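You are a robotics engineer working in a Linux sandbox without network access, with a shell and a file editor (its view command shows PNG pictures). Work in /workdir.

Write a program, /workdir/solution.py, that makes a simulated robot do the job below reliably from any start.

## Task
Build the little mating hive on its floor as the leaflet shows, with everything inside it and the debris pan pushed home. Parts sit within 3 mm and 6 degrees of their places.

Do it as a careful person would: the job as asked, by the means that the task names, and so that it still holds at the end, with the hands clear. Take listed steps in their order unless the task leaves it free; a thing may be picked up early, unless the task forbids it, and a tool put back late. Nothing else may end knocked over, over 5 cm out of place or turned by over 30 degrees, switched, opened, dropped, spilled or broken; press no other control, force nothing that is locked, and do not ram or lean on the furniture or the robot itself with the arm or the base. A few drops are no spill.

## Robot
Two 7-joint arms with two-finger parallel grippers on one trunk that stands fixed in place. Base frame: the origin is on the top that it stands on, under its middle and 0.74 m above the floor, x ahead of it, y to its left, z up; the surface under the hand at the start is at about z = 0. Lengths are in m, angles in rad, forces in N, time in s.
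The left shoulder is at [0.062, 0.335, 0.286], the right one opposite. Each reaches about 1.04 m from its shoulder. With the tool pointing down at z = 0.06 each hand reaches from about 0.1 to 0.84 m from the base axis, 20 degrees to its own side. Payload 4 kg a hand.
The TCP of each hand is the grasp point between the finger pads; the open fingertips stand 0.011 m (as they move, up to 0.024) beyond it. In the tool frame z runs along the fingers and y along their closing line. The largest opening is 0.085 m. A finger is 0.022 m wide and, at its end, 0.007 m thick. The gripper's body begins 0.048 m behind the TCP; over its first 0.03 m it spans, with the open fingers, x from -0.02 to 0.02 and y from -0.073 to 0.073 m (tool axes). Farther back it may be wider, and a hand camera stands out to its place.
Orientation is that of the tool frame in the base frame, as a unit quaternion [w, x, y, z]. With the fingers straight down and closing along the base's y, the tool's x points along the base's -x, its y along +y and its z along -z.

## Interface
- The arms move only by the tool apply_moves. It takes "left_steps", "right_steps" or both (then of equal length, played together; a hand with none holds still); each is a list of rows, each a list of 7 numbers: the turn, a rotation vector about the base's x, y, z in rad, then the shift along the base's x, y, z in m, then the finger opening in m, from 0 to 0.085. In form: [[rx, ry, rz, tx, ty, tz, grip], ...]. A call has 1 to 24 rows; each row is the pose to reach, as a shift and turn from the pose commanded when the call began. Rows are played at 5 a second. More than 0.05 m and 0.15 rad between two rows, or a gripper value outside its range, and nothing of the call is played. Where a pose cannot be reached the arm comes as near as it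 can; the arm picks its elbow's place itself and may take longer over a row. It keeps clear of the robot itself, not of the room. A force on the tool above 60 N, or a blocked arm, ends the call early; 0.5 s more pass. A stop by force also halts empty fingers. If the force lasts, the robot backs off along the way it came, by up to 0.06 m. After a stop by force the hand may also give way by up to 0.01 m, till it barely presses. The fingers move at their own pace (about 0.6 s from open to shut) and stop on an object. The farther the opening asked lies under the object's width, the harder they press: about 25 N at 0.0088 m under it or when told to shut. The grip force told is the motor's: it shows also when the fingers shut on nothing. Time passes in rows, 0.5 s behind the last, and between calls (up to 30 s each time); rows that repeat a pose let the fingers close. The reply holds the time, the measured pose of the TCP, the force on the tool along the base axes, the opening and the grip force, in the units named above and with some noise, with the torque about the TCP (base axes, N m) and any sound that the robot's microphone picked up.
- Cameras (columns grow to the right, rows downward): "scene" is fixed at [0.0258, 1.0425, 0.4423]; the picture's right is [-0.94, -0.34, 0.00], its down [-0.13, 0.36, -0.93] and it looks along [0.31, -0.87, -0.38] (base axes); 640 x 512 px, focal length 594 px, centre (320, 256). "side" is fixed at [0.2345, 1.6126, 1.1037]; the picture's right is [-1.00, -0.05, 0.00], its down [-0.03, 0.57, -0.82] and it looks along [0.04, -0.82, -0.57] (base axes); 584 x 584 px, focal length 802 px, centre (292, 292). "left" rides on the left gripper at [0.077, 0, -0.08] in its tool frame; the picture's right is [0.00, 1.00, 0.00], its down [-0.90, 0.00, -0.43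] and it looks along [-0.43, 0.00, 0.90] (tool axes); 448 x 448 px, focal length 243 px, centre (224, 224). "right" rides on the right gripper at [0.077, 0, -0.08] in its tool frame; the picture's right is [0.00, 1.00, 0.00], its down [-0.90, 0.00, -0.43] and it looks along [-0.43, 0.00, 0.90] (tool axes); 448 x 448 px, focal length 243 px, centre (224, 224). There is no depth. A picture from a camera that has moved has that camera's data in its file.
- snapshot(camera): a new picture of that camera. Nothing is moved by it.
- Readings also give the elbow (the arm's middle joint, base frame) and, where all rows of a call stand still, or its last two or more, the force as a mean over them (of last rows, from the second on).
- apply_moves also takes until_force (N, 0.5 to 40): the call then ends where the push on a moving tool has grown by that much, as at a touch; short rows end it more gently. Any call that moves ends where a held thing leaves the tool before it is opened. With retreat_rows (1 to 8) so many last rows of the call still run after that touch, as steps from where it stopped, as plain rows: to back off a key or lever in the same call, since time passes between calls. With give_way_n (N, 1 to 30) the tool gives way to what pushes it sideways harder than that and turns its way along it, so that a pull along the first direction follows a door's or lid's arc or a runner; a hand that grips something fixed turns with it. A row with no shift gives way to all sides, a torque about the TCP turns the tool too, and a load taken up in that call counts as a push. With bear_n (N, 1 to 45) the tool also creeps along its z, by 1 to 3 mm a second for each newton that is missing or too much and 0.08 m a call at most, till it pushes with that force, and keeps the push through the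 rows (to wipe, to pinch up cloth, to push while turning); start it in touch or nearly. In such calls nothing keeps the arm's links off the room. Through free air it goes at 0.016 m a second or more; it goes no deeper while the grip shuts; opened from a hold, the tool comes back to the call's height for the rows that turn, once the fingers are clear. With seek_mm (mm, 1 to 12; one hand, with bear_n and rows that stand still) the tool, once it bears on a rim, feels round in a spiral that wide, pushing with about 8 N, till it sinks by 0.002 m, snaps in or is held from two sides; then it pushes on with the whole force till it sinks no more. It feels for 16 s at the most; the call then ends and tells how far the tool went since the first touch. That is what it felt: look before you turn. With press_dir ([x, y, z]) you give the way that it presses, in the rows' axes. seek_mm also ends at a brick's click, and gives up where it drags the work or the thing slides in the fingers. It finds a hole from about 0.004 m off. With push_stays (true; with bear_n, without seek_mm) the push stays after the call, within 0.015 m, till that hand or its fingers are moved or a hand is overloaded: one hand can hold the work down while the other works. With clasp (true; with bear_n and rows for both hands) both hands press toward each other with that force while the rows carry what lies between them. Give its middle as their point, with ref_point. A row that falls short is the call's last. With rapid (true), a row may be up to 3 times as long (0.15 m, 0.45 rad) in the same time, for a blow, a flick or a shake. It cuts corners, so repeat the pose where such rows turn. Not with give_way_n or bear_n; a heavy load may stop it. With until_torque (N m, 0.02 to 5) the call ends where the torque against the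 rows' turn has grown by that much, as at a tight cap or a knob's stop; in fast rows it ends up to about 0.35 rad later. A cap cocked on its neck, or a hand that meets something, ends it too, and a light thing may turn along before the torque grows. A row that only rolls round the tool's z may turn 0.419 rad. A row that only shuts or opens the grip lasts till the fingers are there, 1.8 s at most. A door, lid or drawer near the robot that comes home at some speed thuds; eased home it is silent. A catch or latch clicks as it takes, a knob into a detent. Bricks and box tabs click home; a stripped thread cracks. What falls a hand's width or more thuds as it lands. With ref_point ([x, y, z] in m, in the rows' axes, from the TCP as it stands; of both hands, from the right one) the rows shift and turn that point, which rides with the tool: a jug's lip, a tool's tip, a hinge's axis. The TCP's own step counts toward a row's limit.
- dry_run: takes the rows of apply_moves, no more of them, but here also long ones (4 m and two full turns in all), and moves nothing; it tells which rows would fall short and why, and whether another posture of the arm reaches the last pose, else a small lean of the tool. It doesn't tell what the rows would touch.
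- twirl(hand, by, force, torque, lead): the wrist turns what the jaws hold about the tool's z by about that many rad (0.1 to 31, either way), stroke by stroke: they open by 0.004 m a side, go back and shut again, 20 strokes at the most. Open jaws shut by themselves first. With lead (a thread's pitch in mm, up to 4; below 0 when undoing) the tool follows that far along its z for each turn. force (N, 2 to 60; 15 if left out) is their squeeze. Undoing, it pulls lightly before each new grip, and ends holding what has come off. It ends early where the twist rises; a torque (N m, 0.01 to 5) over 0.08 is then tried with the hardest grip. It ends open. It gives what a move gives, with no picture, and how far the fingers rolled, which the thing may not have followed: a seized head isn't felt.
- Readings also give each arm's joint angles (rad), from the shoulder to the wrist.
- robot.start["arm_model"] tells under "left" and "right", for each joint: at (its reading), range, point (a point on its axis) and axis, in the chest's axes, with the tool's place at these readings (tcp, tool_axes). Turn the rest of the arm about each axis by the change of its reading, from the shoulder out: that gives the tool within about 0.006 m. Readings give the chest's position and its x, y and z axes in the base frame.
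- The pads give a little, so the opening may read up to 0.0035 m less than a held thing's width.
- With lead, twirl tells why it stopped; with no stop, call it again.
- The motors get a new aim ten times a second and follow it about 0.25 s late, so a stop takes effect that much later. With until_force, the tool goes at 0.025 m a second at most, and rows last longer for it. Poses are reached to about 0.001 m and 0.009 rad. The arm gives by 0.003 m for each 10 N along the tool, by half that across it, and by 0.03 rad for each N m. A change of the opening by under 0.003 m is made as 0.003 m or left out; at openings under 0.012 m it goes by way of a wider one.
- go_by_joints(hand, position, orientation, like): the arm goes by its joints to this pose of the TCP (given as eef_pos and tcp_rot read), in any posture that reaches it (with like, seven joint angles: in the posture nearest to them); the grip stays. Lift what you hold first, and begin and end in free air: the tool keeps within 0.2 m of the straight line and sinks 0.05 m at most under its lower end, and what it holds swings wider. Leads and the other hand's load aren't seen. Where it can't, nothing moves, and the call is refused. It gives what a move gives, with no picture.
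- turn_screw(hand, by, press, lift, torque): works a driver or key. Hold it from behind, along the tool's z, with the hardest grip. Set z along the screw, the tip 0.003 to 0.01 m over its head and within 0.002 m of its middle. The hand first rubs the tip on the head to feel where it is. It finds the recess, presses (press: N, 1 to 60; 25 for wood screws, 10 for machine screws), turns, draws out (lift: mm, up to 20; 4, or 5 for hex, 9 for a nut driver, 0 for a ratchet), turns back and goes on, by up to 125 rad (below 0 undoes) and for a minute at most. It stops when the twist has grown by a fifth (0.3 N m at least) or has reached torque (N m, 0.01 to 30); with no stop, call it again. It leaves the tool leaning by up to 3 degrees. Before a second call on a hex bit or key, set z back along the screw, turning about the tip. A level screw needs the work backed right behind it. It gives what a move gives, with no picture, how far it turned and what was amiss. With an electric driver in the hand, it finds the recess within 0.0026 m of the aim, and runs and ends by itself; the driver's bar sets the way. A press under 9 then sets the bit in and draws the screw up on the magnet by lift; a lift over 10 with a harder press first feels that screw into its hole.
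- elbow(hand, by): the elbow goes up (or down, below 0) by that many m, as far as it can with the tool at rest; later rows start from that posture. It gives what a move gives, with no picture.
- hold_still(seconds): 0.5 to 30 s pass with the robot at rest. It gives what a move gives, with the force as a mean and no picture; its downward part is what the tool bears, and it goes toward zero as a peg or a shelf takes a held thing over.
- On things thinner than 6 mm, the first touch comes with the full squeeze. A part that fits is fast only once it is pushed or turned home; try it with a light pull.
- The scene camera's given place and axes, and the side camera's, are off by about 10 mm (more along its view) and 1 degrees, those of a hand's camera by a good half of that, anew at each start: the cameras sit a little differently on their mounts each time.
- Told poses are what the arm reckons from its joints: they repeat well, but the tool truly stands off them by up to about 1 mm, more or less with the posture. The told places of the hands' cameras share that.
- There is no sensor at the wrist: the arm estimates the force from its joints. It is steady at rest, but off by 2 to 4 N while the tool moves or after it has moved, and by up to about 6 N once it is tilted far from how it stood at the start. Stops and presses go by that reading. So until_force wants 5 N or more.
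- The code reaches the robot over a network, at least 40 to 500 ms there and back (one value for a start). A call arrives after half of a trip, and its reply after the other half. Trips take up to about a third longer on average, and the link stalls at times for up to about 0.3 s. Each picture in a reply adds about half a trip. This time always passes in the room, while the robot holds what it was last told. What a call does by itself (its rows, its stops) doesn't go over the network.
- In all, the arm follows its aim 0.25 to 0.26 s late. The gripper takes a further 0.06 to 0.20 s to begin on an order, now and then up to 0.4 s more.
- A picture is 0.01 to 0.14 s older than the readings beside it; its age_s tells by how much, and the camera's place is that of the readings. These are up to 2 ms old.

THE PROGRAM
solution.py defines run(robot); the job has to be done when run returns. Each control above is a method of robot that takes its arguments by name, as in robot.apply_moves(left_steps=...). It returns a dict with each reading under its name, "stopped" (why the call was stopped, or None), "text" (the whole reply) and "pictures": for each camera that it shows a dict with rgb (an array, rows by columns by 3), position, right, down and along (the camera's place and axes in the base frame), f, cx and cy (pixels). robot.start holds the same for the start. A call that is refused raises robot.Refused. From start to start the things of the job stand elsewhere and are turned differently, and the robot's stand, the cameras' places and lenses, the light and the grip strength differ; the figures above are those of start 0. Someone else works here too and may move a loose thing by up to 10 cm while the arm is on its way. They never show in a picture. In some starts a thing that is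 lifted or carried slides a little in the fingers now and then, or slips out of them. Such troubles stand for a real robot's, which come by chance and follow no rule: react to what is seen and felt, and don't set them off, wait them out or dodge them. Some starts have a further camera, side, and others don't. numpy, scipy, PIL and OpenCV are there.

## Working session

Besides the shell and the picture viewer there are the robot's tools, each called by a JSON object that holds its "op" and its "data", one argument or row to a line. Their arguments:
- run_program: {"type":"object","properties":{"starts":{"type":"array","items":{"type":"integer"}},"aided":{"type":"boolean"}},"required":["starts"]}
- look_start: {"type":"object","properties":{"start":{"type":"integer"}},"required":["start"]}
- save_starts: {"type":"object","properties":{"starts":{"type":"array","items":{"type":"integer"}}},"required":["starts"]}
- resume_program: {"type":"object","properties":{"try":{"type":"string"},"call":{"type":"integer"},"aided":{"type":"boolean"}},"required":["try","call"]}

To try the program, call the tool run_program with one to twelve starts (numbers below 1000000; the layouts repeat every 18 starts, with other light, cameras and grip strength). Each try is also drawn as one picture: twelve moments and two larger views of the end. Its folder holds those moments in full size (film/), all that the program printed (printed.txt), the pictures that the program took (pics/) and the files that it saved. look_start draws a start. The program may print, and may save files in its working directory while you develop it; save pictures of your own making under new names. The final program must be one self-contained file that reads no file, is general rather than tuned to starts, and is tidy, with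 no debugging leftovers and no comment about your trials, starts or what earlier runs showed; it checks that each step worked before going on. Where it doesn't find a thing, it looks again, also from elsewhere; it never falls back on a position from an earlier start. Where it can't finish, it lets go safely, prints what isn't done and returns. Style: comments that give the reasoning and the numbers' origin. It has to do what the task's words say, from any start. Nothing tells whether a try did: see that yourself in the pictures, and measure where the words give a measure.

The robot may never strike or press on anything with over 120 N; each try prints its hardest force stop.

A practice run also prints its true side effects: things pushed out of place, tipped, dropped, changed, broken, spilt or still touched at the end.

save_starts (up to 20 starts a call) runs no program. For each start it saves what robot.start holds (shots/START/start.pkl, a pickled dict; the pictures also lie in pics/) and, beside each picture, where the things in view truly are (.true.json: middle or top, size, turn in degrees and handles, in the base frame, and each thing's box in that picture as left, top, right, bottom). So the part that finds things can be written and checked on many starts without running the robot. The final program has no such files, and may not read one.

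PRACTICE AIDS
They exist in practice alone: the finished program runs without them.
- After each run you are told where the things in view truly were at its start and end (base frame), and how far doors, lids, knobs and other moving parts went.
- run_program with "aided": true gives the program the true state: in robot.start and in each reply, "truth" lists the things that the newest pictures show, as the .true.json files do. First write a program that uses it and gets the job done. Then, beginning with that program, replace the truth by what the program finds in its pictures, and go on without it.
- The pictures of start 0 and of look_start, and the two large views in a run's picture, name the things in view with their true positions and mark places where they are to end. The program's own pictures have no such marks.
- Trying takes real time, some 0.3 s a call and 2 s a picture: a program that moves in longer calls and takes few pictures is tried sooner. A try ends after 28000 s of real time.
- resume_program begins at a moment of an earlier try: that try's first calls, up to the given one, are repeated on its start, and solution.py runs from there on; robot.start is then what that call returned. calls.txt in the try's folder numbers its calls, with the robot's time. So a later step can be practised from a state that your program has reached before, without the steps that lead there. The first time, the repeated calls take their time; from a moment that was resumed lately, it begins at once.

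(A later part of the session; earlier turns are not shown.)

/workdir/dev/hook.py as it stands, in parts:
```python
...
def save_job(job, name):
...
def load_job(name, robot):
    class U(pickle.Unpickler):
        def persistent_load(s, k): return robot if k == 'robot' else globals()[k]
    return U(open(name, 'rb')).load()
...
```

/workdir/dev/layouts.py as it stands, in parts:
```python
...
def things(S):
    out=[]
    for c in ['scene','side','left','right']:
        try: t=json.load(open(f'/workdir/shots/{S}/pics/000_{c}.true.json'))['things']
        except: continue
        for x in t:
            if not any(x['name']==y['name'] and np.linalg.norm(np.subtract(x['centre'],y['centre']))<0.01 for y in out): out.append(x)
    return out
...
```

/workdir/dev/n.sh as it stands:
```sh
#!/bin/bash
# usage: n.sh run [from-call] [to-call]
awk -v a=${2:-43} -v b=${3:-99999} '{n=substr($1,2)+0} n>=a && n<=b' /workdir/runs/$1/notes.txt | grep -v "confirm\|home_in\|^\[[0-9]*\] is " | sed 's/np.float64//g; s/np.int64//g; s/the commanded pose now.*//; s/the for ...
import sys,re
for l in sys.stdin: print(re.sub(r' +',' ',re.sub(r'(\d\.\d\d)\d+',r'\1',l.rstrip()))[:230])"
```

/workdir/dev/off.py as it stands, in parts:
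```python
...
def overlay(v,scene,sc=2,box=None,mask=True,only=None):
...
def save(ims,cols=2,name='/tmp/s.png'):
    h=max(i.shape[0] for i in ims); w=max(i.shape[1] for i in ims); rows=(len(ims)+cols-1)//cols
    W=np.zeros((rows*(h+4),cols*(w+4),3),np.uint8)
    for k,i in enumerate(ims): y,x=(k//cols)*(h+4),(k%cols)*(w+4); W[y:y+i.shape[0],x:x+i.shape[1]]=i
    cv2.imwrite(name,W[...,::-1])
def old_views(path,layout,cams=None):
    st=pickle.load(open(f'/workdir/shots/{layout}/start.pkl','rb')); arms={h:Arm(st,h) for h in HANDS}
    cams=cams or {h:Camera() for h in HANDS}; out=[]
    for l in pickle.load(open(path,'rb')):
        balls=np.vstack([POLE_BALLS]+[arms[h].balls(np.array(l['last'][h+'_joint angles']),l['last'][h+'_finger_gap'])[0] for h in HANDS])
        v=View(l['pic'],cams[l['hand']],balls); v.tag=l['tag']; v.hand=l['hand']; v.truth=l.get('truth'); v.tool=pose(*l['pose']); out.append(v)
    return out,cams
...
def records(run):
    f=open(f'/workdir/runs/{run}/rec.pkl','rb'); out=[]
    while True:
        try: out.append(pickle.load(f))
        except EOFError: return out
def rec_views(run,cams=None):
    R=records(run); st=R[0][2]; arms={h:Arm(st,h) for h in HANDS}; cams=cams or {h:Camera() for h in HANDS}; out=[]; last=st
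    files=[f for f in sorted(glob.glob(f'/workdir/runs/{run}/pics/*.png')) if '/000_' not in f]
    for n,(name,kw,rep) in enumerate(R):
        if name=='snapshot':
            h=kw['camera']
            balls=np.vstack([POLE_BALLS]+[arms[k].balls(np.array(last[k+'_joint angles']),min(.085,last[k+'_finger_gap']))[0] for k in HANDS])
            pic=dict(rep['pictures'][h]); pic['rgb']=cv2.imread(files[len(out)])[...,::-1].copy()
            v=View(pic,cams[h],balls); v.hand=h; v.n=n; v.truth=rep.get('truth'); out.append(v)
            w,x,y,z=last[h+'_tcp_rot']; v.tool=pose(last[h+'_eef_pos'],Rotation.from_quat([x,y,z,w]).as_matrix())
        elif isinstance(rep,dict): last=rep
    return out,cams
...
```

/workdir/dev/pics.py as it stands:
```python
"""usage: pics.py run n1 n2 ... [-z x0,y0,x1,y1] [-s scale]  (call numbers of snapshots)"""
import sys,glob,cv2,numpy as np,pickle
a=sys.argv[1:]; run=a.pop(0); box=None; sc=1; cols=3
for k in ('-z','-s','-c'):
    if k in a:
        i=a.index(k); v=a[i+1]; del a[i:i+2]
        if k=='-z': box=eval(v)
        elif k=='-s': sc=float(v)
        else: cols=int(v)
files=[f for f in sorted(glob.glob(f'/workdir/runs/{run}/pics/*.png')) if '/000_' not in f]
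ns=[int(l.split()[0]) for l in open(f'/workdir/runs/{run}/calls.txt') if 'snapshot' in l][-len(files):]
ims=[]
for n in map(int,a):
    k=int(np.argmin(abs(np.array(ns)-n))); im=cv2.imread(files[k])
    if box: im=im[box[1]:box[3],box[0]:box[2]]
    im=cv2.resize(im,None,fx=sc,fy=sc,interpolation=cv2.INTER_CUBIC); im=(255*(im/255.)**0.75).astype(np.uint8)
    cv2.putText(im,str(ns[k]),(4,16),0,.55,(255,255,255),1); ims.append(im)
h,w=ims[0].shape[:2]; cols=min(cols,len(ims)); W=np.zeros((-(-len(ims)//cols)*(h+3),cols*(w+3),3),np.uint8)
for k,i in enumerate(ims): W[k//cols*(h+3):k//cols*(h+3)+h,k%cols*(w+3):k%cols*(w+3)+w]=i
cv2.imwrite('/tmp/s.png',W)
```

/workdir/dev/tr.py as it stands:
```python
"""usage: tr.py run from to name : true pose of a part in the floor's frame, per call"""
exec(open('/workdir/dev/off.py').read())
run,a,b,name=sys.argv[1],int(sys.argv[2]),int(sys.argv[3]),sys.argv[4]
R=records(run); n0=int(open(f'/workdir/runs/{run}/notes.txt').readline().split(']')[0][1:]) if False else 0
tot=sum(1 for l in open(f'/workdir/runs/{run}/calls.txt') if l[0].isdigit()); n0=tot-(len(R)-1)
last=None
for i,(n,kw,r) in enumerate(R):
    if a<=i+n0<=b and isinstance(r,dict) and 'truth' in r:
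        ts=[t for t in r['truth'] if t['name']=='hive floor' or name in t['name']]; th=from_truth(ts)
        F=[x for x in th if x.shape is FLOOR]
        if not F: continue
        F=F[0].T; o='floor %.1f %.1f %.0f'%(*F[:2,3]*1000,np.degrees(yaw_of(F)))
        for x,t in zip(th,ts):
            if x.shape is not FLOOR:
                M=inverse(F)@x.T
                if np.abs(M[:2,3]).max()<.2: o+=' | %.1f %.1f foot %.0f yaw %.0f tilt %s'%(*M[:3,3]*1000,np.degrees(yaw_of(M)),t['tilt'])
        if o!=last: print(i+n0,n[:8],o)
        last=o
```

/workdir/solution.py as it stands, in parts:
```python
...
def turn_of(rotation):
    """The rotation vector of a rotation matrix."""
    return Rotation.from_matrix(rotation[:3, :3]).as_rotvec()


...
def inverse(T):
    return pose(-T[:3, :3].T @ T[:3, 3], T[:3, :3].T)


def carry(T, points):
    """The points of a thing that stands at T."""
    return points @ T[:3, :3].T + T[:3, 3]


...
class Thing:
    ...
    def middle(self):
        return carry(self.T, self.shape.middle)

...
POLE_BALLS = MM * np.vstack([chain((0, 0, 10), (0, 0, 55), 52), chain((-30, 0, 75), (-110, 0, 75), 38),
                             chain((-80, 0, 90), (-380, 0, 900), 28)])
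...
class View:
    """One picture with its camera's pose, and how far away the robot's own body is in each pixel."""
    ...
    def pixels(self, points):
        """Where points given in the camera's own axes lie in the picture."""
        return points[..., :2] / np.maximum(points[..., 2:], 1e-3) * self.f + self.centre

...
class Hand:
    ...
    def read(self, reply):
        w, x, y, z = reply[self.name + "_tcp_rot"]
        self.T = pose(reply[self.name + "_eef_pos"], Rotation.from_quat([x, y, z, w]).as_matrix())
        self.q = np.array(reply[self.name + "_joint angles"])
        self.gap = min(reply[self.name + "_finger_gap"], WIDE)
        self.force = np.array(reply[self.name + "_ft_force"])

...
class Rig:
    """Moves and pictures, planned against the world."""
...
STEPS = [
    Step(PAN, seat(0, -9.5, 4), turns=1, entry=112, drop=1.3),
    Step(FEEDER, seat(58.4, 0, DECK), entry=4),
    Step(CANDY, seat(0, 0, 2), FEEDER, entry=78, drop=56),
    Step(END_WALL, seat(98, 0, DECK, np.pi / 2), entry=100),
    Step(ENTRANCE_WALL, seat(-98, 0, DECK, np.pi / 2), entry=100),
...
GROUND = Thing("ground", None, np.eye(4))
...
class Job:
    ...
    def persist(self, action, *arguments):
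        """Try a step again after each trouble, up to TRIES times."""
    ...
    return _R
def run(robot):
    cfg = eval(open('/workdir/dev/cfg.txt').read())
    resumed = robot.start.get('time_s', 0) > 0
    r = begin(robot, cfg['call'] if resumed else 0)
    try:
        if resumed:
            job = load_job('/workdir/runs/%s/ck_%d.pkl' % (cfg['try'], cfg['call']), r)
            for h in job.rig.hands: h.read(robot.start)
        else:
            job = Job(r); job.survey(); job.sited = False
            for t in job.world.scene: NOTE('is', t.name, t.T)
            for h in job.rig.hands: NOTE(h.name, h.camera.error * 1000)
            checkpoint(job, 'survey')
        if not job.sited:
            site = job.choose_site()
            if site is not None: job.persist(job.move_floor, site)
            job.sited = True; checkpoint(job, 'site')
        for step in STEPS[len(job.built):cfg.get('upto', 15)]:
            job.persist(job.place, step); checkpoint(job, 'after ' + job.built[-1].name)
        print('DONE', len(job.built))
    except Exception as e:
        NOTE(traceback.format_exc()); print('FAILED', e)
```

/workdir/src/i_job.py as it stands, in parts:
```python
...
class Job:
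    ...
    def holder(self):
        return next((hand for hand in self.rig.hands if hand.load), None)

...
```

{"op": "run_program", "data": {
  "starts": [17,1,4],
  "aided": true
}}

```text
start 17: the program ran to its end; ended at 332 s after 160 calls; force stops 0; side effects: hive drawer is still touched; picture: runs/018_start17/film.png
truly, at the start (base frame, m): hive floor middle [0.253, 0.039, 0.067], turned 72.0 degrees; debris pan middle [0.491, 0.179, 0.014], turned 172.0 degrees; notched side wall middle [0.276, 0.292, 0.058], turned -89.0 degrees; notched side wall middle [0.32, 0.293, 0.058], turned -89.0 degrees; entrance wall middle [0.188, 0.291, 0.058], turned -89.0 degrees; end wall middle [0.232, 0.292, 0.058], turned -89.0 degrees; wax frame middle [0.296, -0.261, 0.051], turned -89.0 degrees; wax frame middle [0.295, -0.215, 0.051], turned -89.0 degrees; wax frame middle [0.294, -0.169, 0.051], turned -89.0 degrees; queen excluder middle [0.296, -0.307, 0.057], turned -89.0 degrees; feeder middle [0.113, -0.487, 0.04], turned -133.0 degrees; bee candy middle [0.217, -0.549, 0.017], turned -34.0 degrees; crown board middle [0.491, 0.392, 0.011], turned 91.0 degrees; queen cell middle [0.333, 0.519, 0.022], turned -154.0 degrees; entrance block middle [0.186, 0.52, 0.012], turned 24.0 degrees; hive roof middle [0.468, -0.509, 0.029], turned -106.0 degrees
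truly, at the end (base frame, m): hive floor middle [0.225, 0.048, 0.067], turned 72.0 degrees; debris pan middle [0.393, 0.012, 0.064], turned 72.0 degrees; notched side wall middle [0.276, 0.292, 0.058], turned -89.0 degrees; notched side wall middle [0.32, 0.293, 0.058], turned -89.0 degrees; entrance wall middle [0.188, 0.291, 0.058], turned -89.0 degrees; end wall middle [0.232, 0.292, 0.058], turned -89.0 degrees; wax frame middle [0.296, -0.261, 0.051], turned -89.0 degrees; wax frame middle [0.295, -0.215, 0.051], turned -89.0 degrees; wax frame middle [0.294, -0.169, 0.051], turned -89.0 degrees; queen excluder middle [0.296, -0.307, 0.057], turned -89.0 degrees; feeder middle [0.113, -0.487, 0.04], turned -133.0 degrees; bee candy middle [0.217, -0.549, 0.017], turned -34.0 degrees; crown board middle [0.491, 0.392, 0.011], turned 91.0 degrees; queen cell middle [0.333, 0.519, 0.022], turned -154.0 degrees; entrance block middle [0.186, 0.52, 0.012], turned 24.0 degrees; hive roof middle [0.468, -0.509, 0.029], turned -106.0 degrees
FAILED not found: floor

start 1: the program ran to its end; ended at 581 s after 285 calls; force stops 0; side effects: hive drawer is still touched; picture: runs/018_start1/film.png
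truly, at the start (base frame, m): hive floor middle [0.243, 0.09, 0.067], turned 87.0 degrees; debris pan middle [0.448, 0.322, 0.014], turned -95.0 degrees; notched side wall middle [0.264, 0.388, 0.058], turned -94.0 degrees; notched side wall middle [0.308, 0.385, 0.058], turned -94.0 degrees; entrance wall middle [0.176, 0.394, 0.058], turned -94.0 degrees; end wall middle [0.22, 0.391, 0.058], turned -94.0 degrees; wax frame middle [0.231, -0.194, 0.051], turned -97.0 degrees; wax frame middle [0.237, -0.148, 0.051], turned -97.0 degrees; wax frame middle [0.243, -0.103, 0.051], turned -97.0 degrees; queen excluder middle [0.226, -0.24, 0.057], turned -97.0 degrees; feeder middle [0.404, -0.157, 0.04], turned -4.0 degrees; bee candy middle [0.026, -0.139, 0.017], turned 146.0 degrees; crown board middle [0.417, 0.634, 0.011], turned 85.0 degrees; queen cell middle [0.395, 0.429, 0.022], turned 115.0 degrees; entrance block middle [0.205, 0.581, 0.012], turned -60.0 degrees; hive roof middle [0.53, -0.422, 0.029], turned -108.0 degrees
truly, at the end (base frame, m): hive floor middle [0.178, 0.1, 0.067], turned 98.0 degrees; debris pan middle [0.325, 0.151, 0.057], turned 89.0 degrees; notched side wall middle [0.264, 0.388, 0.058], turned -94.0 degrees; notched side wall middle [0.308, 0.385, 0.058], turned -94.0 degrees; entrance wall middle [0.176, 0.394, 0.058], turned -94.0 degrees; end wall middle [0.22, 0.391, 0.058], turned -94.0 degrees; wax frame middle [0.231, -0.194, 0.051], turned -97.0 degrees; wax frame middle [0.237, -0.148, 0.051], turned -97.0 degrees; wax frame middle [0.243, -0.103, 0.051], turned -97.0 degrees; queen excluder middle [0.226, -0.24, 0.057], turned -97.0 degrees; feeder middle [0.404, -0.157, 0.04], turned -4.0 degrees; bee candy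 middle [0.026, -0.139, 0.017], turned 146.0 degrees; crown board middle [0.417, 0.634, 0.011], turned 85.0 degrees; queen cell middle [0.395, 0.429, 0.022], turned 115.0 degrees; entrance block middle [0.205, 0.581, 0.012], turned -60.0 degrees; hive roof middle [0.53, -0.422, 0.029], turned -108.0 degrees
FAILED the debris pan isn't seen in the jaws

start 4: the program ran to its end; ended at 492 s after 224 calls; force stops 0; side effects: hive drawer is still touched; picture: runs/018_start4/film.png
truly, at the start (base frame, m): hive floor middle [0.475, 0.086, 0.067], turned -13.0 degrees; debris pan middle [0.614, -0.123, 0.014], turned 120.0 degrees; notched side wall middle [0.732, 0.179, 0.058], turned 179.0 degrees; notched side wall middle [0.732, 0.135, 0.058], turned 179.0 degrees; entrance wall middle [0.734, 0.267, 0.058], turned 179.0 degrees; end wall middle [0.733, 0.223, 0.058], turned 179.0 degrees; wax frame middle [0.145, 0.164, 0.051], turned 175.0 degrees; wax frame middle [0.191, 0.16, 0.051], turned 175.0 degrees; wax frame middle [0.237, 0.156, 0.051], turned 175.0 degrees; queen excluder middle [0.1, 0.168, 0.057], turned 175.0 degrees; feeder middle [0.348, -0.08, 0.04], turned -159.0 degrees; bee candy middle [-0.049, 0.165, 0.017], turned 115.0 degrees; crown board middle [0.903, -0.041, 0.011], turned 88.0 degrees; queen cell middle [0.514, 0.323, 0.022], turned 69.0 degrees; entrance block middle [0.933, 0.242, 0.012], turned 38.0 degrees; hive roof middle [0.013, -0.189, 0.029], turned 2.0 degrees
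truly, at the end (base frame, m): hive floor middle [0.478, 0.1, 0.067], turned -14.0 degrees; debris pan middle [0.461, -0.039, 0.052], turned -14.0 degrees; notched side wall middle [0.732, 0.179, 0.058], turned 179.0 degrees; notched side wall middle [0.732, 0.135, 0.058], turned 179.0 degrees; entrance wall middle [0.734, 0.267, 0.058], turned 179.0 degrees; end wall middle [0.733, 0.223, 0.058], turned 179.0 degrees; wax frame middle [0.145, 0.164, 0.051], turned 175.0 degrees; wax frame middle [0.191, 0.16, 0.051], turned 175.0 degrees; wax frame middle [0.237, 0.156, 0.051], turned 175.0 degrees; queen excluder middle [0.1, 0.168, 0.057], turned 175.0 degrees; feeder middle [0.347, -0.08, 0.04], turned -160.0 degrees; bee candy middle [-0.049, 0.165, 0.017], turned 115.0 degrees; crown board middle [0.903, -0.041, 0.011], turned 88.0 degrees; queen cell middle [0.514, 0.323, 0.022], turned 69.0 degrees; entrance block middle [0.933, 0.242, 0.012], turned 38.0 degrees; hive roof middle [0.013, -0.189, 0.029], turned 2.0 degrees
FAILED the debris pan can't be brought there as it is held
```

```bash
cd /workdir && dev/n.sh 018_start17 50 | cut -c1-220 | head -50; python3 dev/tr.py 018_start17 55 200 pan | head -40
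```

```text
[52] gap 16 of 16
[56] measure debris pan <488.8 167.2 152.0 yaw 172.58 tilt 0.42> in hand [-0.56 -0.06 -1.84] base [0. 0. 0.] [ 0.52 0.52 0.74 376. ] [0. 0. 0. 0.] [(0.52)]
[56] lifted 2.21 0.23
[61] witness [-137.75 -115.77 330.18]
[65] measure debris pan <-2.1 -133.8 50.0 yaw 0.00 tilt 0.63> in hand [-1.12 0.72 -0.15] base [ 1.57 1.25 -0.22] [ 0.67 0.67 0.92 1642. ] [ 0.72 0.72 0.88 5204. ] [(0.59), (0.75)]
[73] witness [-216.64 -309.22 137.10]
[75] measure debris pan <2.0 -124.1 1.6 yaw 0.20 tilt 0.78> in hand [-1.21 -0.24 2.75] base [-0.32 -1.21 0.26] [ 0.63 0.63 0.87 2528. ] [ 0.72 0.72 0.78 10100. ] [(0.45), (0.73), (0.76)]
[82] lined up 0 <1.0 -125.6 5.3 yaw 0.21 tilt 0.17>
[87] measure debris pan <1.0 -117.5 5.7 yaw 0.29 tilt 0.51> in hand [0.68 0.28 0.22] base [-1.83 0.34 -0.19] [ 0.61 0.61 0.76 1222. ] [ 0.71 0.71 0.60 4750. ] [(0.47), (0.79)]
[87] entered False 3.61 [-0.8 1.7 -2.2]
[95] witness [ 19.87 23.34 225.82]
[97] measure debris pan <0.6 -125.1 5.3 yaw -0.29 tilt 0.49> in hand [ 1.39 -0.46 -0.47] base [ 1.21 -0.45 0.09] [ 0.69 0.69 0.88 2314. ] [ 0.74 0.74 0.90 10416. ] [(0.52), (0.79), (0.78)]
[104] lined up 1 <0.7 -125.7 5.8 yaw 0.16 tilt 0.43>
[109] measure debris pan <0.8 -118.2 4.6 yaw 0.09 tilt 1.05> in hand [1.35 0.04 0.71] base [-0.97 0.01 0.03] [ 0.67 0.67 0.90 1278. ] [ 0.74 0.74 0.94 5564. ] [(0.54), (0.8)]
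[109] entered False 3.15 [ 2.3 3.3 -0.9]
[117] witness [-214.56 -311.41 135.63]
[119] measure debris pan <-0.1 -125.1 4.9 yaw 0.06 tilt 0.12> in hand [-0.91 0.05 0.24] base [-0.15 0.40 -0.06] [ 0.70 0.70 0.89 2364. ] [ 0.74 0.74 0.91 10404. ] [(0.54), (0.79), (0.78)]
[126] lined up 2 <-0.4 -125.5 4.8 yaw 0.06 tilt 0.12>
[131] measure debris pan <-0.8 -123.4 5.0 yaw 0.42 tilt 0.58> in hand [0.33 0.32 0.09] base [-6.11 3.35 -0.01] [ 0.65 0.65 0.74 1372. ] [ 0.72 0.72 0.61 4762. ] [(0.53), (0.83)]
[131] entered False -2.44 [ 1.3 1.4 -0.7]
[138] witness [-30.85 13.99 226.22]
[140] measure debris pan <1.4 -124.9 4.9 yaw -0.31 tilt 0.23> in hand [-0.06 0.19 0.34] base [ 0.09 -1.28 0.06] [ 0.69 0.69 0.88 2394. ] [ 0.73 0.73 0.91 10142. ] [(0.52), (0.77), (0.79)]
[147] lined up 3 <-1.1 -125.9 4.8 yaw 0.05 tilt 0.37>
[152] measure debris pan <-0.4 -116.2 5.1 yaw 0.09 tilt 0.41> in hand [-0.59 -0.21 0.66] base [ 0.46 -0.67 0.09] [ 0.68 0.68 0.90 1280. ] [ 0.71 0.71 0.94 5358. ] [(0.56), (0.8)]
[152] entered False 5.11 [ 0.5 2. -0.2]
[154] seated 34.9 <0.8 -86.5 5.4 yaw 0.08 tilt 0.22> [ 0.6 3.4 -2.8]
[158] measure debris pan <-0.0 -88.5 6.0 yaw 0.07 tilt 0.93> in hand [ 1.98 0.43 -0.66] base [ 0.16 0.02 -0.16] [ 0.69 0.69 0.92 1086. ] [ 0.17 0.17 0.70 5428. ] [(0.58), (0.79)]
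[160] TROUBLE the floor isn't where it was
[160] TROUBLE not found: floor
[160] TROUBLE not found: floor
[160] TROUBLE not found: floor
[160] Traceback (most recent call last):
55 hold_sti floor 258.1 54.7 72 | 176.9 -185.7 foot 149 yaw 101 tilt 0
59 go_by_jo floor 258.1 54.7 72 | -14.5 -124.1 foot 177 yaw 42 tilt 0
60 go_by_jo floor 258.1 54.7 72 | -0.9 -134.9 foot 47 yaw 0 tilt 0
61 go_by_jo floor 258.1 54.7 72 | 0.1 -134.6 foot 47 yaw 0 tilt 0
66 apply_mo floor 258.1 54.7 72 | 2.0 -137.2 foot 47 yaw 0 tilt 0
67 apply_mo floor 258.1 54.7 72 | 2.4 -125.5 foot 1 yaw 0 tilt 0
68 hold_sti floor 258.1 54.7 72 | 2.7 -126.4 foot 1 yaw 0 tilt 0
76 apply_mo floor 258.1 54.7 72 | -0.2 -127.3 foot 5 yaw 0 tilt 1
77 apply_mo floor 258.1 54.7 72 | -0.2 -127.3 foot 4 yaw 0 tilt 1
79 apply_mo floor 258.1 54.7 72 | 1.1 -128.0 foot 4 yaw 0 tilt 1
80 apply_mo floor 258.1 54.7 72 | -0.2 -127.3 foot 4 yaw 0 tilt 1
82 apply_mo floor 258.1 54.7 72 | 1.1 -128.0 foot 4 yaw 0 tilt 1
83 apply_mo floor 258.1 54.7 72 | 0.8 -117.6 foot 4 yaw 0 tilt 1
88 apply_mo floor 258.1 54.7 72 | 0.4 -125.1 foot 4 yaw -1 tilt 1
94 go_by_jo floor 258.1 54.7 72 | 0.4 -125.1 foot 3 yaw -1 tilt 1
98 apply_mo floor 258.1 54.7 72 | -0.8 -125.4 foot 4 yaw 0 tilt 0
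101 apply_mo floor 258.1 54.7 72 | 1.1 -124.8 foot 4 yaw 0 tilt 0
102 apply_mo floor 258.1 54.7 72 | -0.8 -125.4 foot 3 yaw 0 tilt 0
104 apply_mo floor 258.1 54.7 72 | 0.2 -125.1 foot 4 yaw 0 tilt 0
105 apply_mo floor 257.1 54.7 72 | 0.8 -117.6 foot 3 yaw 0 tilt 1
106 hold_sti floor 257.1 54.7 72 | 0.5 -116.6 foot 3 yaw 0 tilt 1
110 apply_mo floor 257.1 54.7 72 | -0.2 -124.2 foot 4 yaw 0 tilt 0
120 apply_mo floor 257.1 54.7 72 | 1.1 -124.8 foot 3 yaw 0 tilt 0
121 apply_mo floor 257.1 54.7 72 | 1.1 -124.8 foot 4 yaw 0 tilt 0
126 apply_mo floor 257.1 54.7 72 | -0.2 -124.2 foot 3 yaw 0 tilt 0
127 apply_mo floor 251.1 56.7 72 | 0.2 -122.0 foot 3 yaw 0 tilt 1
132 apply_mo floor 251.1 56.7 72 | 1.7 -123.6 foot 3 yaw 0 tilt 0
138 go_by_jo floor 251.1 56.7 72 | 1.7 -123.6 foot 3 yaw 0 tilt 1
141 apply_mo floor 251.1 56.7 72 | 1.1 -124.8 foot 2 yaw 0 tilt 1
142 apply_mo floor 251.1 56.7 72 | 1.1 -124.8 foot 3 yaw 0 tilt 1
143 apply_mo floor 251.1 56.7 72 | 0.2 -125.1 foot 4 yaw 0 tilt 1
144 apply_mo floor 251.1 56.7 72 | 0.2 -125.1 foot 4 yaw 0 tilt 0
145 apply_mo floor 251.1 56.7 72 | 0.2 -125.1 foot 4 yaw 0 tilt 1
146 apply_mo floor 251.1 56.7 72 | 0.2 -125.1 foot 3 yaw 0 tilt 1
147 apply_mo floor 251.1 56.7 72 | -0.8 -125.4 foot 3 yaw 0 tilt 1
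148 apply_mo floor 251.1 56.7 72 | 0.5 -116.6 foot 3 yaw 0 tilt 1
153 apply_mo floor 230.1 63.7 72 | 0.6 -113.4 foot 4 yaw 0 tilt 1
154 apply_mo floor 230.1 63.7 72 | 0.3 -109.3 foot 5 yaw 0 tilt 1
155 hold_sti floor 230.1 63.7 72 | 0.3 -109.3 foot 4 yaw 0 tilt 1
159 apply_mo floor 230.1 63.7 72 | 0.9 -147.0 foot 4 yaw 0 tilt 0
```

```bash
cd /workdir && dev/n.sh 018_start4 50 | cut -c1-200 | grep -v "^ " | head -48; python3 dev/tr.py 018_start4 55 300 pan | head -60 | awk 'NR%2==0'
```

```text
[52] gap 16.1 of 16
[56] measure debris pan <602.8 -131.1 154.2 yaw 120.08 tilt 2.98> in hand [ 0.13 0.03 -4.54 ] base [0. 0. 0.] [ 0.48 0.48 0.88 284. ] [0. 0. 0. 0.] [(0.48)]
[56] wide 0.55 0.60 ((0.00), 0.02)
[56] measure debris pan <602.6 -131.0 154.9 yaw 119.87 tilt 3.20> in hand [-0.01 -0.22 -0.77] base [0. 0. 0.] [ 0.53 0.53 0.85 282. ] [0. 0. 0. 0.] [(0.53)]
[56] lifted 2.05 3.13
[62] witness [-141.20 -104.52 329.90]
[66] measure debris pan <-2.0 -136.3 48.7 yaw 0.02 tilt 2.79> in hand [-0.14 0.33 2.12] base [ 1.27 0.28 -0.32] [ 0.55 0.55 0.89 1530. ] [ 0.77 0.77 0.75 5354. ] [(0.27), (0.77)]
[73] witness [-315.01 -145.39 136.82]
[75] measure debris pan <0.1 -123.2 3.7 yaw 1.14 tilt 3.29> in hand [-3.31 0.87 1.85] base [-0.89 0.88 0.05] [ 0.51 0.51 0.80 2182. ] [ 0.75 0.75 0.67 9198. ] [(0.27), (0.72), (0.54)]
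[76] lined up 0 <-0.1 -125.8 5.3 yaw -0.17 tilt 0.15>
[81] measure debris pan <2.6 -114.9 4.1 yaw -0.11 tilt 1.03> in hand [-3.53 -0.95 0.74] base [ 0.88 1.89 -0.09] [ 0.32 0.32 0.69 756. ] [ 0.69 0.72 0.55 3834. ] [(0.09), (0.75)]
[81] wide 0.57 0.44 ((0.00), 0.03)
[81] measure debris pan <3.2 -120.7 3.5 yaw -0.40 tilt 4.46> in hand [ 1.18 -1.31 -0.27] base [ 0.02 -0.13 0.01 ] [ 0.47 0.47 0.63 1008. ] [ 0.67 0.71 0.55 3906. ] [(0.26), (0.82)]
[81] entered False 0.19 [0.2 0.4 0.2]
[88] witness [ 39.74 68.36 194.89]
[90] measure debris pan <0.0 -120.7 6.8 yaw -0.20 tilt 2.43> in hand [-5.37 0.29 -1.68] base [-0.13 0.92 0.00] [ 0.59 0.59 0.72 1918. ] [ 0.75 0.75 0.89 8078. ] [(0.15), (0.75), (0.75)]
[97] lined up 1 <0.2 -125.1 5.9 yaw -0.29 tilt 0.26>
[98] stopped apply_moves stopped in row 5 (right hand): force;
[102] measure debris pan <1.4 -126.8 3.3 yaw -0.29 tilt 0.42> in hand [ 4.58 -0.87 2.18] base [-1.01 0.58 0.05] [ 0.52 0.52 0.81 1262. ] [ 0.76 0.76 0.90 4296. ] [(0.18), (0.79)]
[102] entered True -5.69 [-1.4 -0.6 4.1]
[109] witness [-199.75 -270.40 216.03]
[111] measure debris pan <-2.0 -126.5 1.8 yaw 0.68 tilt 2.00> in hand [0.63 1.17 1.57] base [ 0.45 -0.50 0.00] [ 0.57 0.57 0.82 1760. ] [ 0.75 0.75 0.89 9334. ] [(0.25), (0.76), (0.76)]
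[118] lined up 2 <0.6 -125.8 5.3 yaw 0.18 tilt 0.69>
[123] measure debris pan <0.2 -122.1 2.9 yaw 0.34 tilt 0.49> in hand [3.34 0.31 2.46] base [1.22 1.69 0.01] [ 0.55 0.55 0.78 904. ] [ 0.74 0.74 0.60 5008. ] [(0.42), (0.85)]
[123] entered False -1.05 [-0.2 -0.7 -0.7]
[130] witness [104.66 25.16 329.98]
[132] measure debris pan <-0.4 -125.1 3.0 yaw 0.22 tilt 1.17> in hand [-1.13 -0.49 -0.90] base [-0.53 0.69 0.01] [ 0.55 0.55 0.83 1942. ] [ 0.74 0.74 0.81 9670. ] [(0.29), (0.76), (0.75)]
[139] lined up 3 <-0.8 -126.4 4.7 yaw 0.35 tilt 0.79>
[144] measure debris pan <0.1 -123.4 4.3 yaw -0.17 tilt 0.18> in hand [ 2.23 -0.28 0.75] base [1.51 4.95 0.05 ] [ 0.60 0.60 0.78 1372. ] [ 0.75 0.75 0.83 4452. ] [(0.48), (0.79)]
[144] entered False -2.16 [ 0.5 1.5 -0.6]
[151] witness [-311.11 -161.25 136.14]
[153] measure debris pan <-0.8 -123.2 2.1 yaw -0.19 tilt 1.32> in hand [-4.57 -0.05 0.11] base [0.58 1.02 0.04] [ 0.47 0.47 0.77 2068. ] [ 0.74 0.74 0.72 8096. ] [(0.17), (0.75), (0.6)]
[153] wide 0.63 0.59 ((0.00), 0.03)
[153] measure debris pan <-0.8 -123.4 2.0 yaw -0.17 tilt 1.30> in hand [-2.99 -0.15 -0.53] base [0.00 0.11 0.00] [ 0.47 0.47 0.77 2084. ] [ 0.74 0.74 0.72 8096. ] [(0.16), (0.76), (0.63)]
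[158] lined up 4 <-1.5 -126.7 5.3 yaw 0.10 tilt 0.75>
[163] measure debris pan <-2.1 -113.6 3.9 yaw 0.20 tilt 2.09> in hand [-5.51 0.41 1.69] base [ 0.57 2.40 -0.21] [ 0.38 0.38 0.58 712. ] [ 0.72 0.72 0.60 3738. ] [(0.12), (0.83)]
[163] wide 0.61 0.50 ((0.00), 0.00)
[163] measure debris pan <-3.1 -122.2 4.9 yaw 0.14 tilt 2.10> in hand [0.78 0.01 0.03] base [ 0.89 -1.06 0.17 ] [ 0.64 0.64 0.60 1130. ] [ 0.74 0.74 0.60 3620. ] [(0.54), (0.81)]
[163] entered False -0.90 [ 2.7 1.3 -1. ]
[170] witness [ 39.08 56.17 194.02]
[172] measure debris pan <-0.1 -118.6 3.5 yaw 0.20 tilt 3.13> in hand [-8.88 -0.19 -1.14] base [-0.88 1.49 -0.21] [ 0.50 0.50 0.75 1912. ] [ 0.75 0.75 0.90 8046. ] [(0.09), (0.62), (0.67)]
[179] lined up 5 <0.4 -123.1 6.8 yaw 0.33 tilt 0.55>
[180] stopped apply_moves stopped in row 5 (right hand): force;
[184] measure debris pan <2.0 -126.2 3.1 yaw 0.11 tilt 0.36> in hand [ 3.07 -0.67 2.36] base [-0.94 0.54 0.15] [ 0.50 0.50 0.81 1320. ] [ 0.75 0.75 0.95 4296. ] [(0.09), (0.79)]
[184] entered True -5 [0.6 1.8 0.5]
[191] witness [-200.38 -281.75 215.53]
[193] measure debris pan <-1.8 -127.8 3.2 yaw 0.40 tilt 0.63> in hand [3.49 0.85 2.12] base [ 0.37 -0.94 0.00 ] [ 0.59 0.59 0.85 1972. ] [ 0.75 0.75 0.88 9320. ] [(0.31), (0.79), (0.76)]
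[197] lined up 6 <-0.1 -125.6 5.2 yaw -0.17 tilt 0.04>
59 go_by_jo floor 491.1 82.3 -13
61 go_by_jo floor 491.1 82.3 -13 | -0.3 -136.7 foot 42 yaw 0 tilt 3
68 apply_mo floor 491.1 82.3 -13 | 1.4 -126.1 foot 2 yaw 0 tilt 1
76 apply_mo floor 491.1 82.3 -13 | 1.3 -128.2 foot 0 yaw -2 tilt 4
82 apply_mo floor 492.0 85.0 -14 | -0.8 -127.9 foot 5 yaw 0 tilt 0
84 snapshot floor 492.0 85.0 -14 | -0.8 -127.9 foot 4 yaw 0 tilt 0
91 apply_mo floor 492.0 85.0 -14 | -0.6 -133.0 foot 0 yaw 0 tilt 2
98 apply_mo floor 492.0 85.0 -14 | -0.6 -128.9 foot 0 yaw 0 tilt 0
105 snapshot floor 492.0 85.0 -14 | -2.8 -128.4 foot 0 yaw 0 tilt 0
113 apply_mo floor 492.0 85.0 -14 | -0.8 -127.9 foot 0 yaw 0 tilt 0
115 apply_mo floor 492.0 85.0 -14 | 0.4 -128.6 foot 1 yaw 0 tilt 0
117 apply_mo floor 492.0 85.0 -14 | -0.8 -127.9 foot 2 yaw 0 tilt 0
124 apply_mo floor 492.0 88.0 -14 | -1.3 -126.0 foot 1 yaw 0 tilt 0
134 apply_mo floor 492.0 88.0 -14 | -1.1 -126.9 foot 0 yaw 0 tilt 1
136 apply_mo floor 492.0 88.0 -14 | -1.1 -126.9 foot 2 yaw 0 tilt 1
139 apply_mo floor 492.0 88.0 -14 | -1.1 -126.9 foot 2 yaw 0 tilt 1
141 hold_sti floor 494.0 93.0 -14 | -1.1 -122.8 foot 3 yaw 0 tilt 0
146 hold_sti floor 494.0 93.0 -14 | -1.6 -125.0 foot 0 yaw 0 tilt 1
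153 snapshot floor 494.0 93.0 -14 | -1.6 -125.0 foot 0 yaw 0 tilt 1
155 apply_mo floor 494.0 93.0 -14 | -1.8 -128.2 foot 0 yaw 0 tilt 2
158 apply_mo floor 494.0 93.0 -14 | -1.8 -128.2 foot 3 yaw 0 tilt 2
160 hold_sti floor 494.0 96.0 -14 | -1.5 -120.9 foot 3 yaw 0 tilt 2
163 snapshot floor 494.0 96.0 -14 | -1.3 -121.8 foot 2 yaw 0 tilt 2
165 hold_sti floor 494.0 96.0 -14 | 0.6 -125.5 foot 0 yaw 0 tilt 1
175 apply_mo floor 494.0 96.0 -14 | 0.9 -130.6 foot 0 yaw 0 tilt 0
192 hold_sti floor 494.0 96.0 -14 | -1.3 -130.1 foot 2 yaw 0 tilt 0
196 apply_mo floor 494.0 96.0 -14 | 0.1 -127.7 foot 4 yaw 0 tilt 0
203 apply_mo floor 494.0 96.0 -14 | 2.3 -124.0 foot 4 yaw 0 tilt 0
212 apply_mo floor 494.0 96.0 -14 | 2.1 -127.2 foot 6 yaw 0 tilt 1
217 apply_mo floor 494.0 96.0 -14 | 1.8 -126.2 foot 4 yaw 0 tilt 1
```

```bash
cd /workdir && python3 dev/pics.py 018_start17 75 87 97 152 158 -s 1.5 -c 3
```

```text
(no output)
```

View /tmp/s.png

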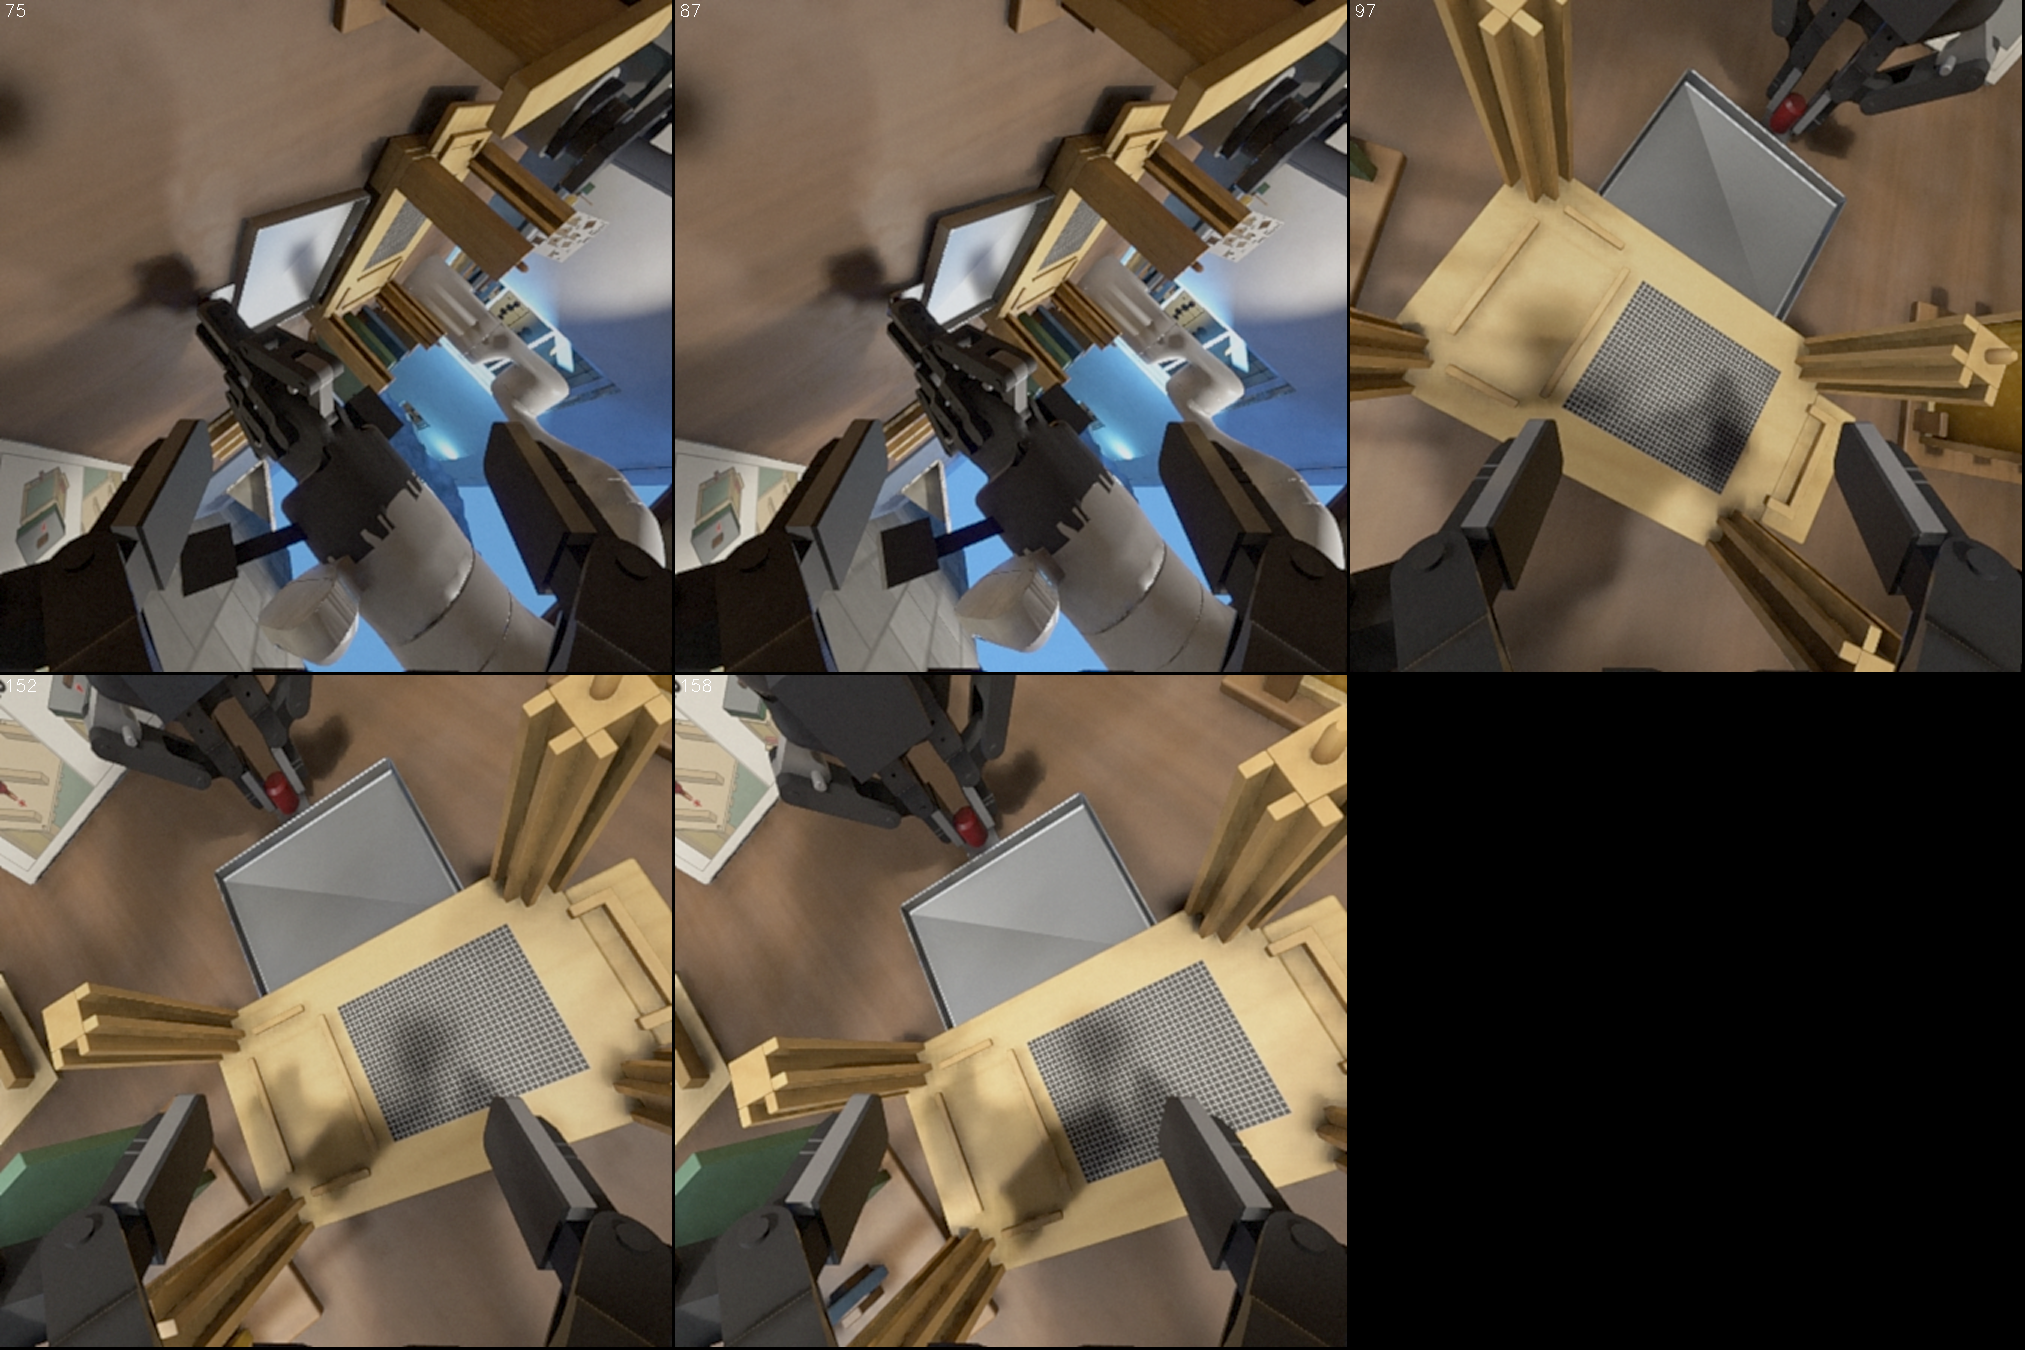

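```bash
cd /workdir && cat >> dev/hook.py <<'E'
def _wrap():
    m, p, l = Job.measure, Rig.picture, Job.locate
    def picture(s, hand):
        v = p(s, hand); v.n = _R.n; return v
    def measure(s, views, part, host=GROUND):
        if _F: save_job((s, [v.n for v in views], part, None if host is GROUND else host), 'm_%d.pkl' % _R.n)
        return m(s, views, part, host)
    def locate(s, hand, part):
        if _F: save_job((s, [_R.n + 2], part, None), 'l_%d.pkl' % (_R.n + 2))
        return l(s, hand, part)
    Job.measure, Rig.picture, Job.locate = measure, picture, locate
_wrap()
E
cat >> dev/off.py <<'E'
def first_call(run):
    return sum(1 for l in open(f'/workdir/runs/{run}/calls.txt') if l[0].isdigit())-(len(records(run))-1)
def loadp(f):
    class U(pickle.Unpickler):
        def persistent_load(s,k): return None if k=='robot' else globals()[k]
    return U(open(f,'rb')).load()
def moment(run,n,kind='m'):
    """job, views, part, host just before the measure at call n"""
    job,ns,part,host=loadp(f'/workdir/runs/{run}/{kind}_{n}.pkl'); cams={h.name:h.camera for h in job.rig.hands}
    R=records(run); n0=first_call(run); files=[f for f in sorted(glob.glob(f'/workdir/runs/{run}/pics/*.png')) if '/000_' not in f]
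    snaps=[i+n0 for i,r in enumerate(R) if r[0]=='snapshot']; files=files[-len(snaps):]; V=[]
    for k in ns:
        name,kw,rep=R[k-n0]; h=kw['camera']; last=R[k-n0-1][2]
        balls=np.vstack([POLE_BALLS]+[x.arm.balls(np.array(last[x.name+'_joint angles']),min(.085,last[x.name+'_finger_gap']))[0] for x in job.rig.hands])
        pic=dict(rep['pictures'][h]); pic['rgb']=cv2.imread(files[snaps.index(k)])[...,::-1].copy()
        v=View(pic,cams[h],balls); v.hand=h; v.n=k; v.truth=rep.get('truth'); V.append(v)
    return job,V,part,host or GROUND
def fmt(x):
    if isinstance(x,np.ndarray) and x.shape==(4,4): return '<%.1f %.1f %.1f r %.2f %.2f %.2f>'%(*(x[:3,3]*1000),*np.degrees(turn_of(x)))
    if isinstance(x,(float,np.floating)): return '%.3g'%x
    if isinstance(x,(tuple,list,np.ndarray)): return '['+' '.join(fmt(y) for y in x)+']'
    return str(x)
def show(*tags):
    globals()['NOTE']=lambda *a: print(' '.join(fmt(x) for x in a)) if a[0].strip() in tags else None
def around(v,scene,things,sc=4,half=80,at=None,**k):
    p=v.pixels(carry(inverse(v.T),things[0].middle() if at is None else at)).astype(int).clip(half,448-half)
    return overlay(v,scene,sc,box=(p[0]-half,p[1]-half,p[0]+half,p[1]+half),only=things,**k)
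E
cat > dev/replay.py <<'E'
"""replay.py run ck : re-run a try from a checkpoint on its recorded replies, to dump its moments"""
import sys,os,glob,pickle
run,ck=sys.argv[1],int(sys.argv[2]); os.chdir(f'/workdir/runs/{run}')
exec(open('solution.py').read().split('def run(robot)')[0]+'\ndef _wrap'+open('/workdir/dev/hook.py').read().split('def _wrap')[1])
f=open('rec.pkl','rb'); R=[]
while True:
    try: R.append(pickle.load(f))
    except EOFError: break
files=[f for f in sorted(glob.glob('pics/*.png')) if '/000_' not in f]; snaps=[i for i,r in enumerate(R) if r[0]=='snapshot']
class Play(Rec):
    class Refused(Exception): pass
    def __init__(s): s.n=ck
    def __getattr__(s,name):
        def call(**kw):
            s.n+=1; assert R[s.n][0]==name,(s.n,name,R[s.n][0]); rep=R[s.n][2]
            if name=='snapshot': rep['pictures'][kw['camera']]['rgb']=cv2.imread(files[snaps.index(s.n)])[...,::-1].copy()
            return rep
        return call
_R=Play(); _F=open('/tmp/replay_notes.txt','w'); job=load_job(f'ck_{ck}.pkl',_R)
try:
    for step in STEPS[len(job.built):]: job.persist(job.place,step)
except BaseException as e: print(repr(e),_R.n)
E
ls runs/018_start4 runs/018_start17 | grep ck_; (python3 dev/replay.py 018_start4 $(ls runs/018_start4 | grep ck_ | head -1 | tr -dc 0-9) & python3 dev/replay.py 018_start17 42; wait); ls runs/018_start4 runs/018_start17 | tr '\n' ' '
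```

```text
ck_42.pkl
ck_42.pkl
Trouble("the debris pan can't be brought there as it is held") 224
Trouble('not found: floor') 160
runs/018_start17: calls.txt ck_42.pkl film film.png l_47.pkl l_50.pkl m_109.pkl m_119.pkl m_131.pkl m_140.pkl m_152.pkl m_158.pkl m_56.pkl m_65.pkl m_75.pkl m_87.pkl m_97.pkl notes.txt pics printed.txt rec.pkl solution.py  runs/018_start4: calls.txt ck_42.pkl film film.png l_47.pkl l_50.pkl m_102.pkl m_111.pkl m_123.pkl m_132.pkl m_144.pkl m_153.pkl m_163.pkl m_172.pkl m_184.pkl m_193.pkl m_202.pkl m_211.pkl m_223.pkl m_56.pkl m_66.pkl m_75.pkl m_81.pkl m_90.pkl notes.txt pics printed.txt rec.pkl solution.py 
```

```bash
cd /workdir && cat > /tmp/a.py <<'E'
exec(open('/workdir/dev/off.py').read())
show('measure')
job,V,part,host=moment('018_start4',75); W=job.world; hand=job.holder()
print(fmt(hand.grasp.tool),fmt(part.at@hand.grasp.tool),[ (h.name,fmt(h.camera.error*1000)) for h in job.rig.hands])
job.measure(V,part,host); print([fmt(v.slip*1000) for v in V]); print([t for t in V[0].truth if 'pan' in t['name']])
ims=[overlay(V[0],W.scene,3,box=(60,220,390,448),only=[part,W.floor])]+[around(v,W.scene,[part,W.floor],5,75,mask=False) for v in V[1:]]
save(ims,3)
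E
python3 /tmp/a.py
```

```text
<0.0 -78.5 32.9 r 127.28 -127.28 0.00> <0.3 0.6 -2.6 r -0.07 -0.57 0.34> [('left', '[9.9 -8.39 -4.35 3.76 -2.65 0.925]'), ('right', '[3.46 8.23 -7.83 4.21 5.15 -6.3]')]
measure debris pan <0.1 -123.2 3.7 r 3.27 -0.33 1.15> in hand [-3.31 0.876 1.86] base [-0.891 0.885 0.0565] [0.516 0.516 0.808 2.18e+03] [0.751 0.751 0.676 9.2e+03] [0.27 0.72 0.54]
['[0.37 -0.115 0.576 -0.243 -0.402 0.125]', '[-0.448 -0.182 -0.0176 0.0696 0.0378 0.648]', '[-0.32 -0.415 -2.56 0.307 0.427 -0.255]']
[{'name': 'debris pan', 'centre': [0.461, -0.054, 0.016], 'size': [0.139, 0.137, 0.028], 'yaw': -13.0, 'tilt': 1, 'foot_top_z': [0.002, 0.031]}]
```

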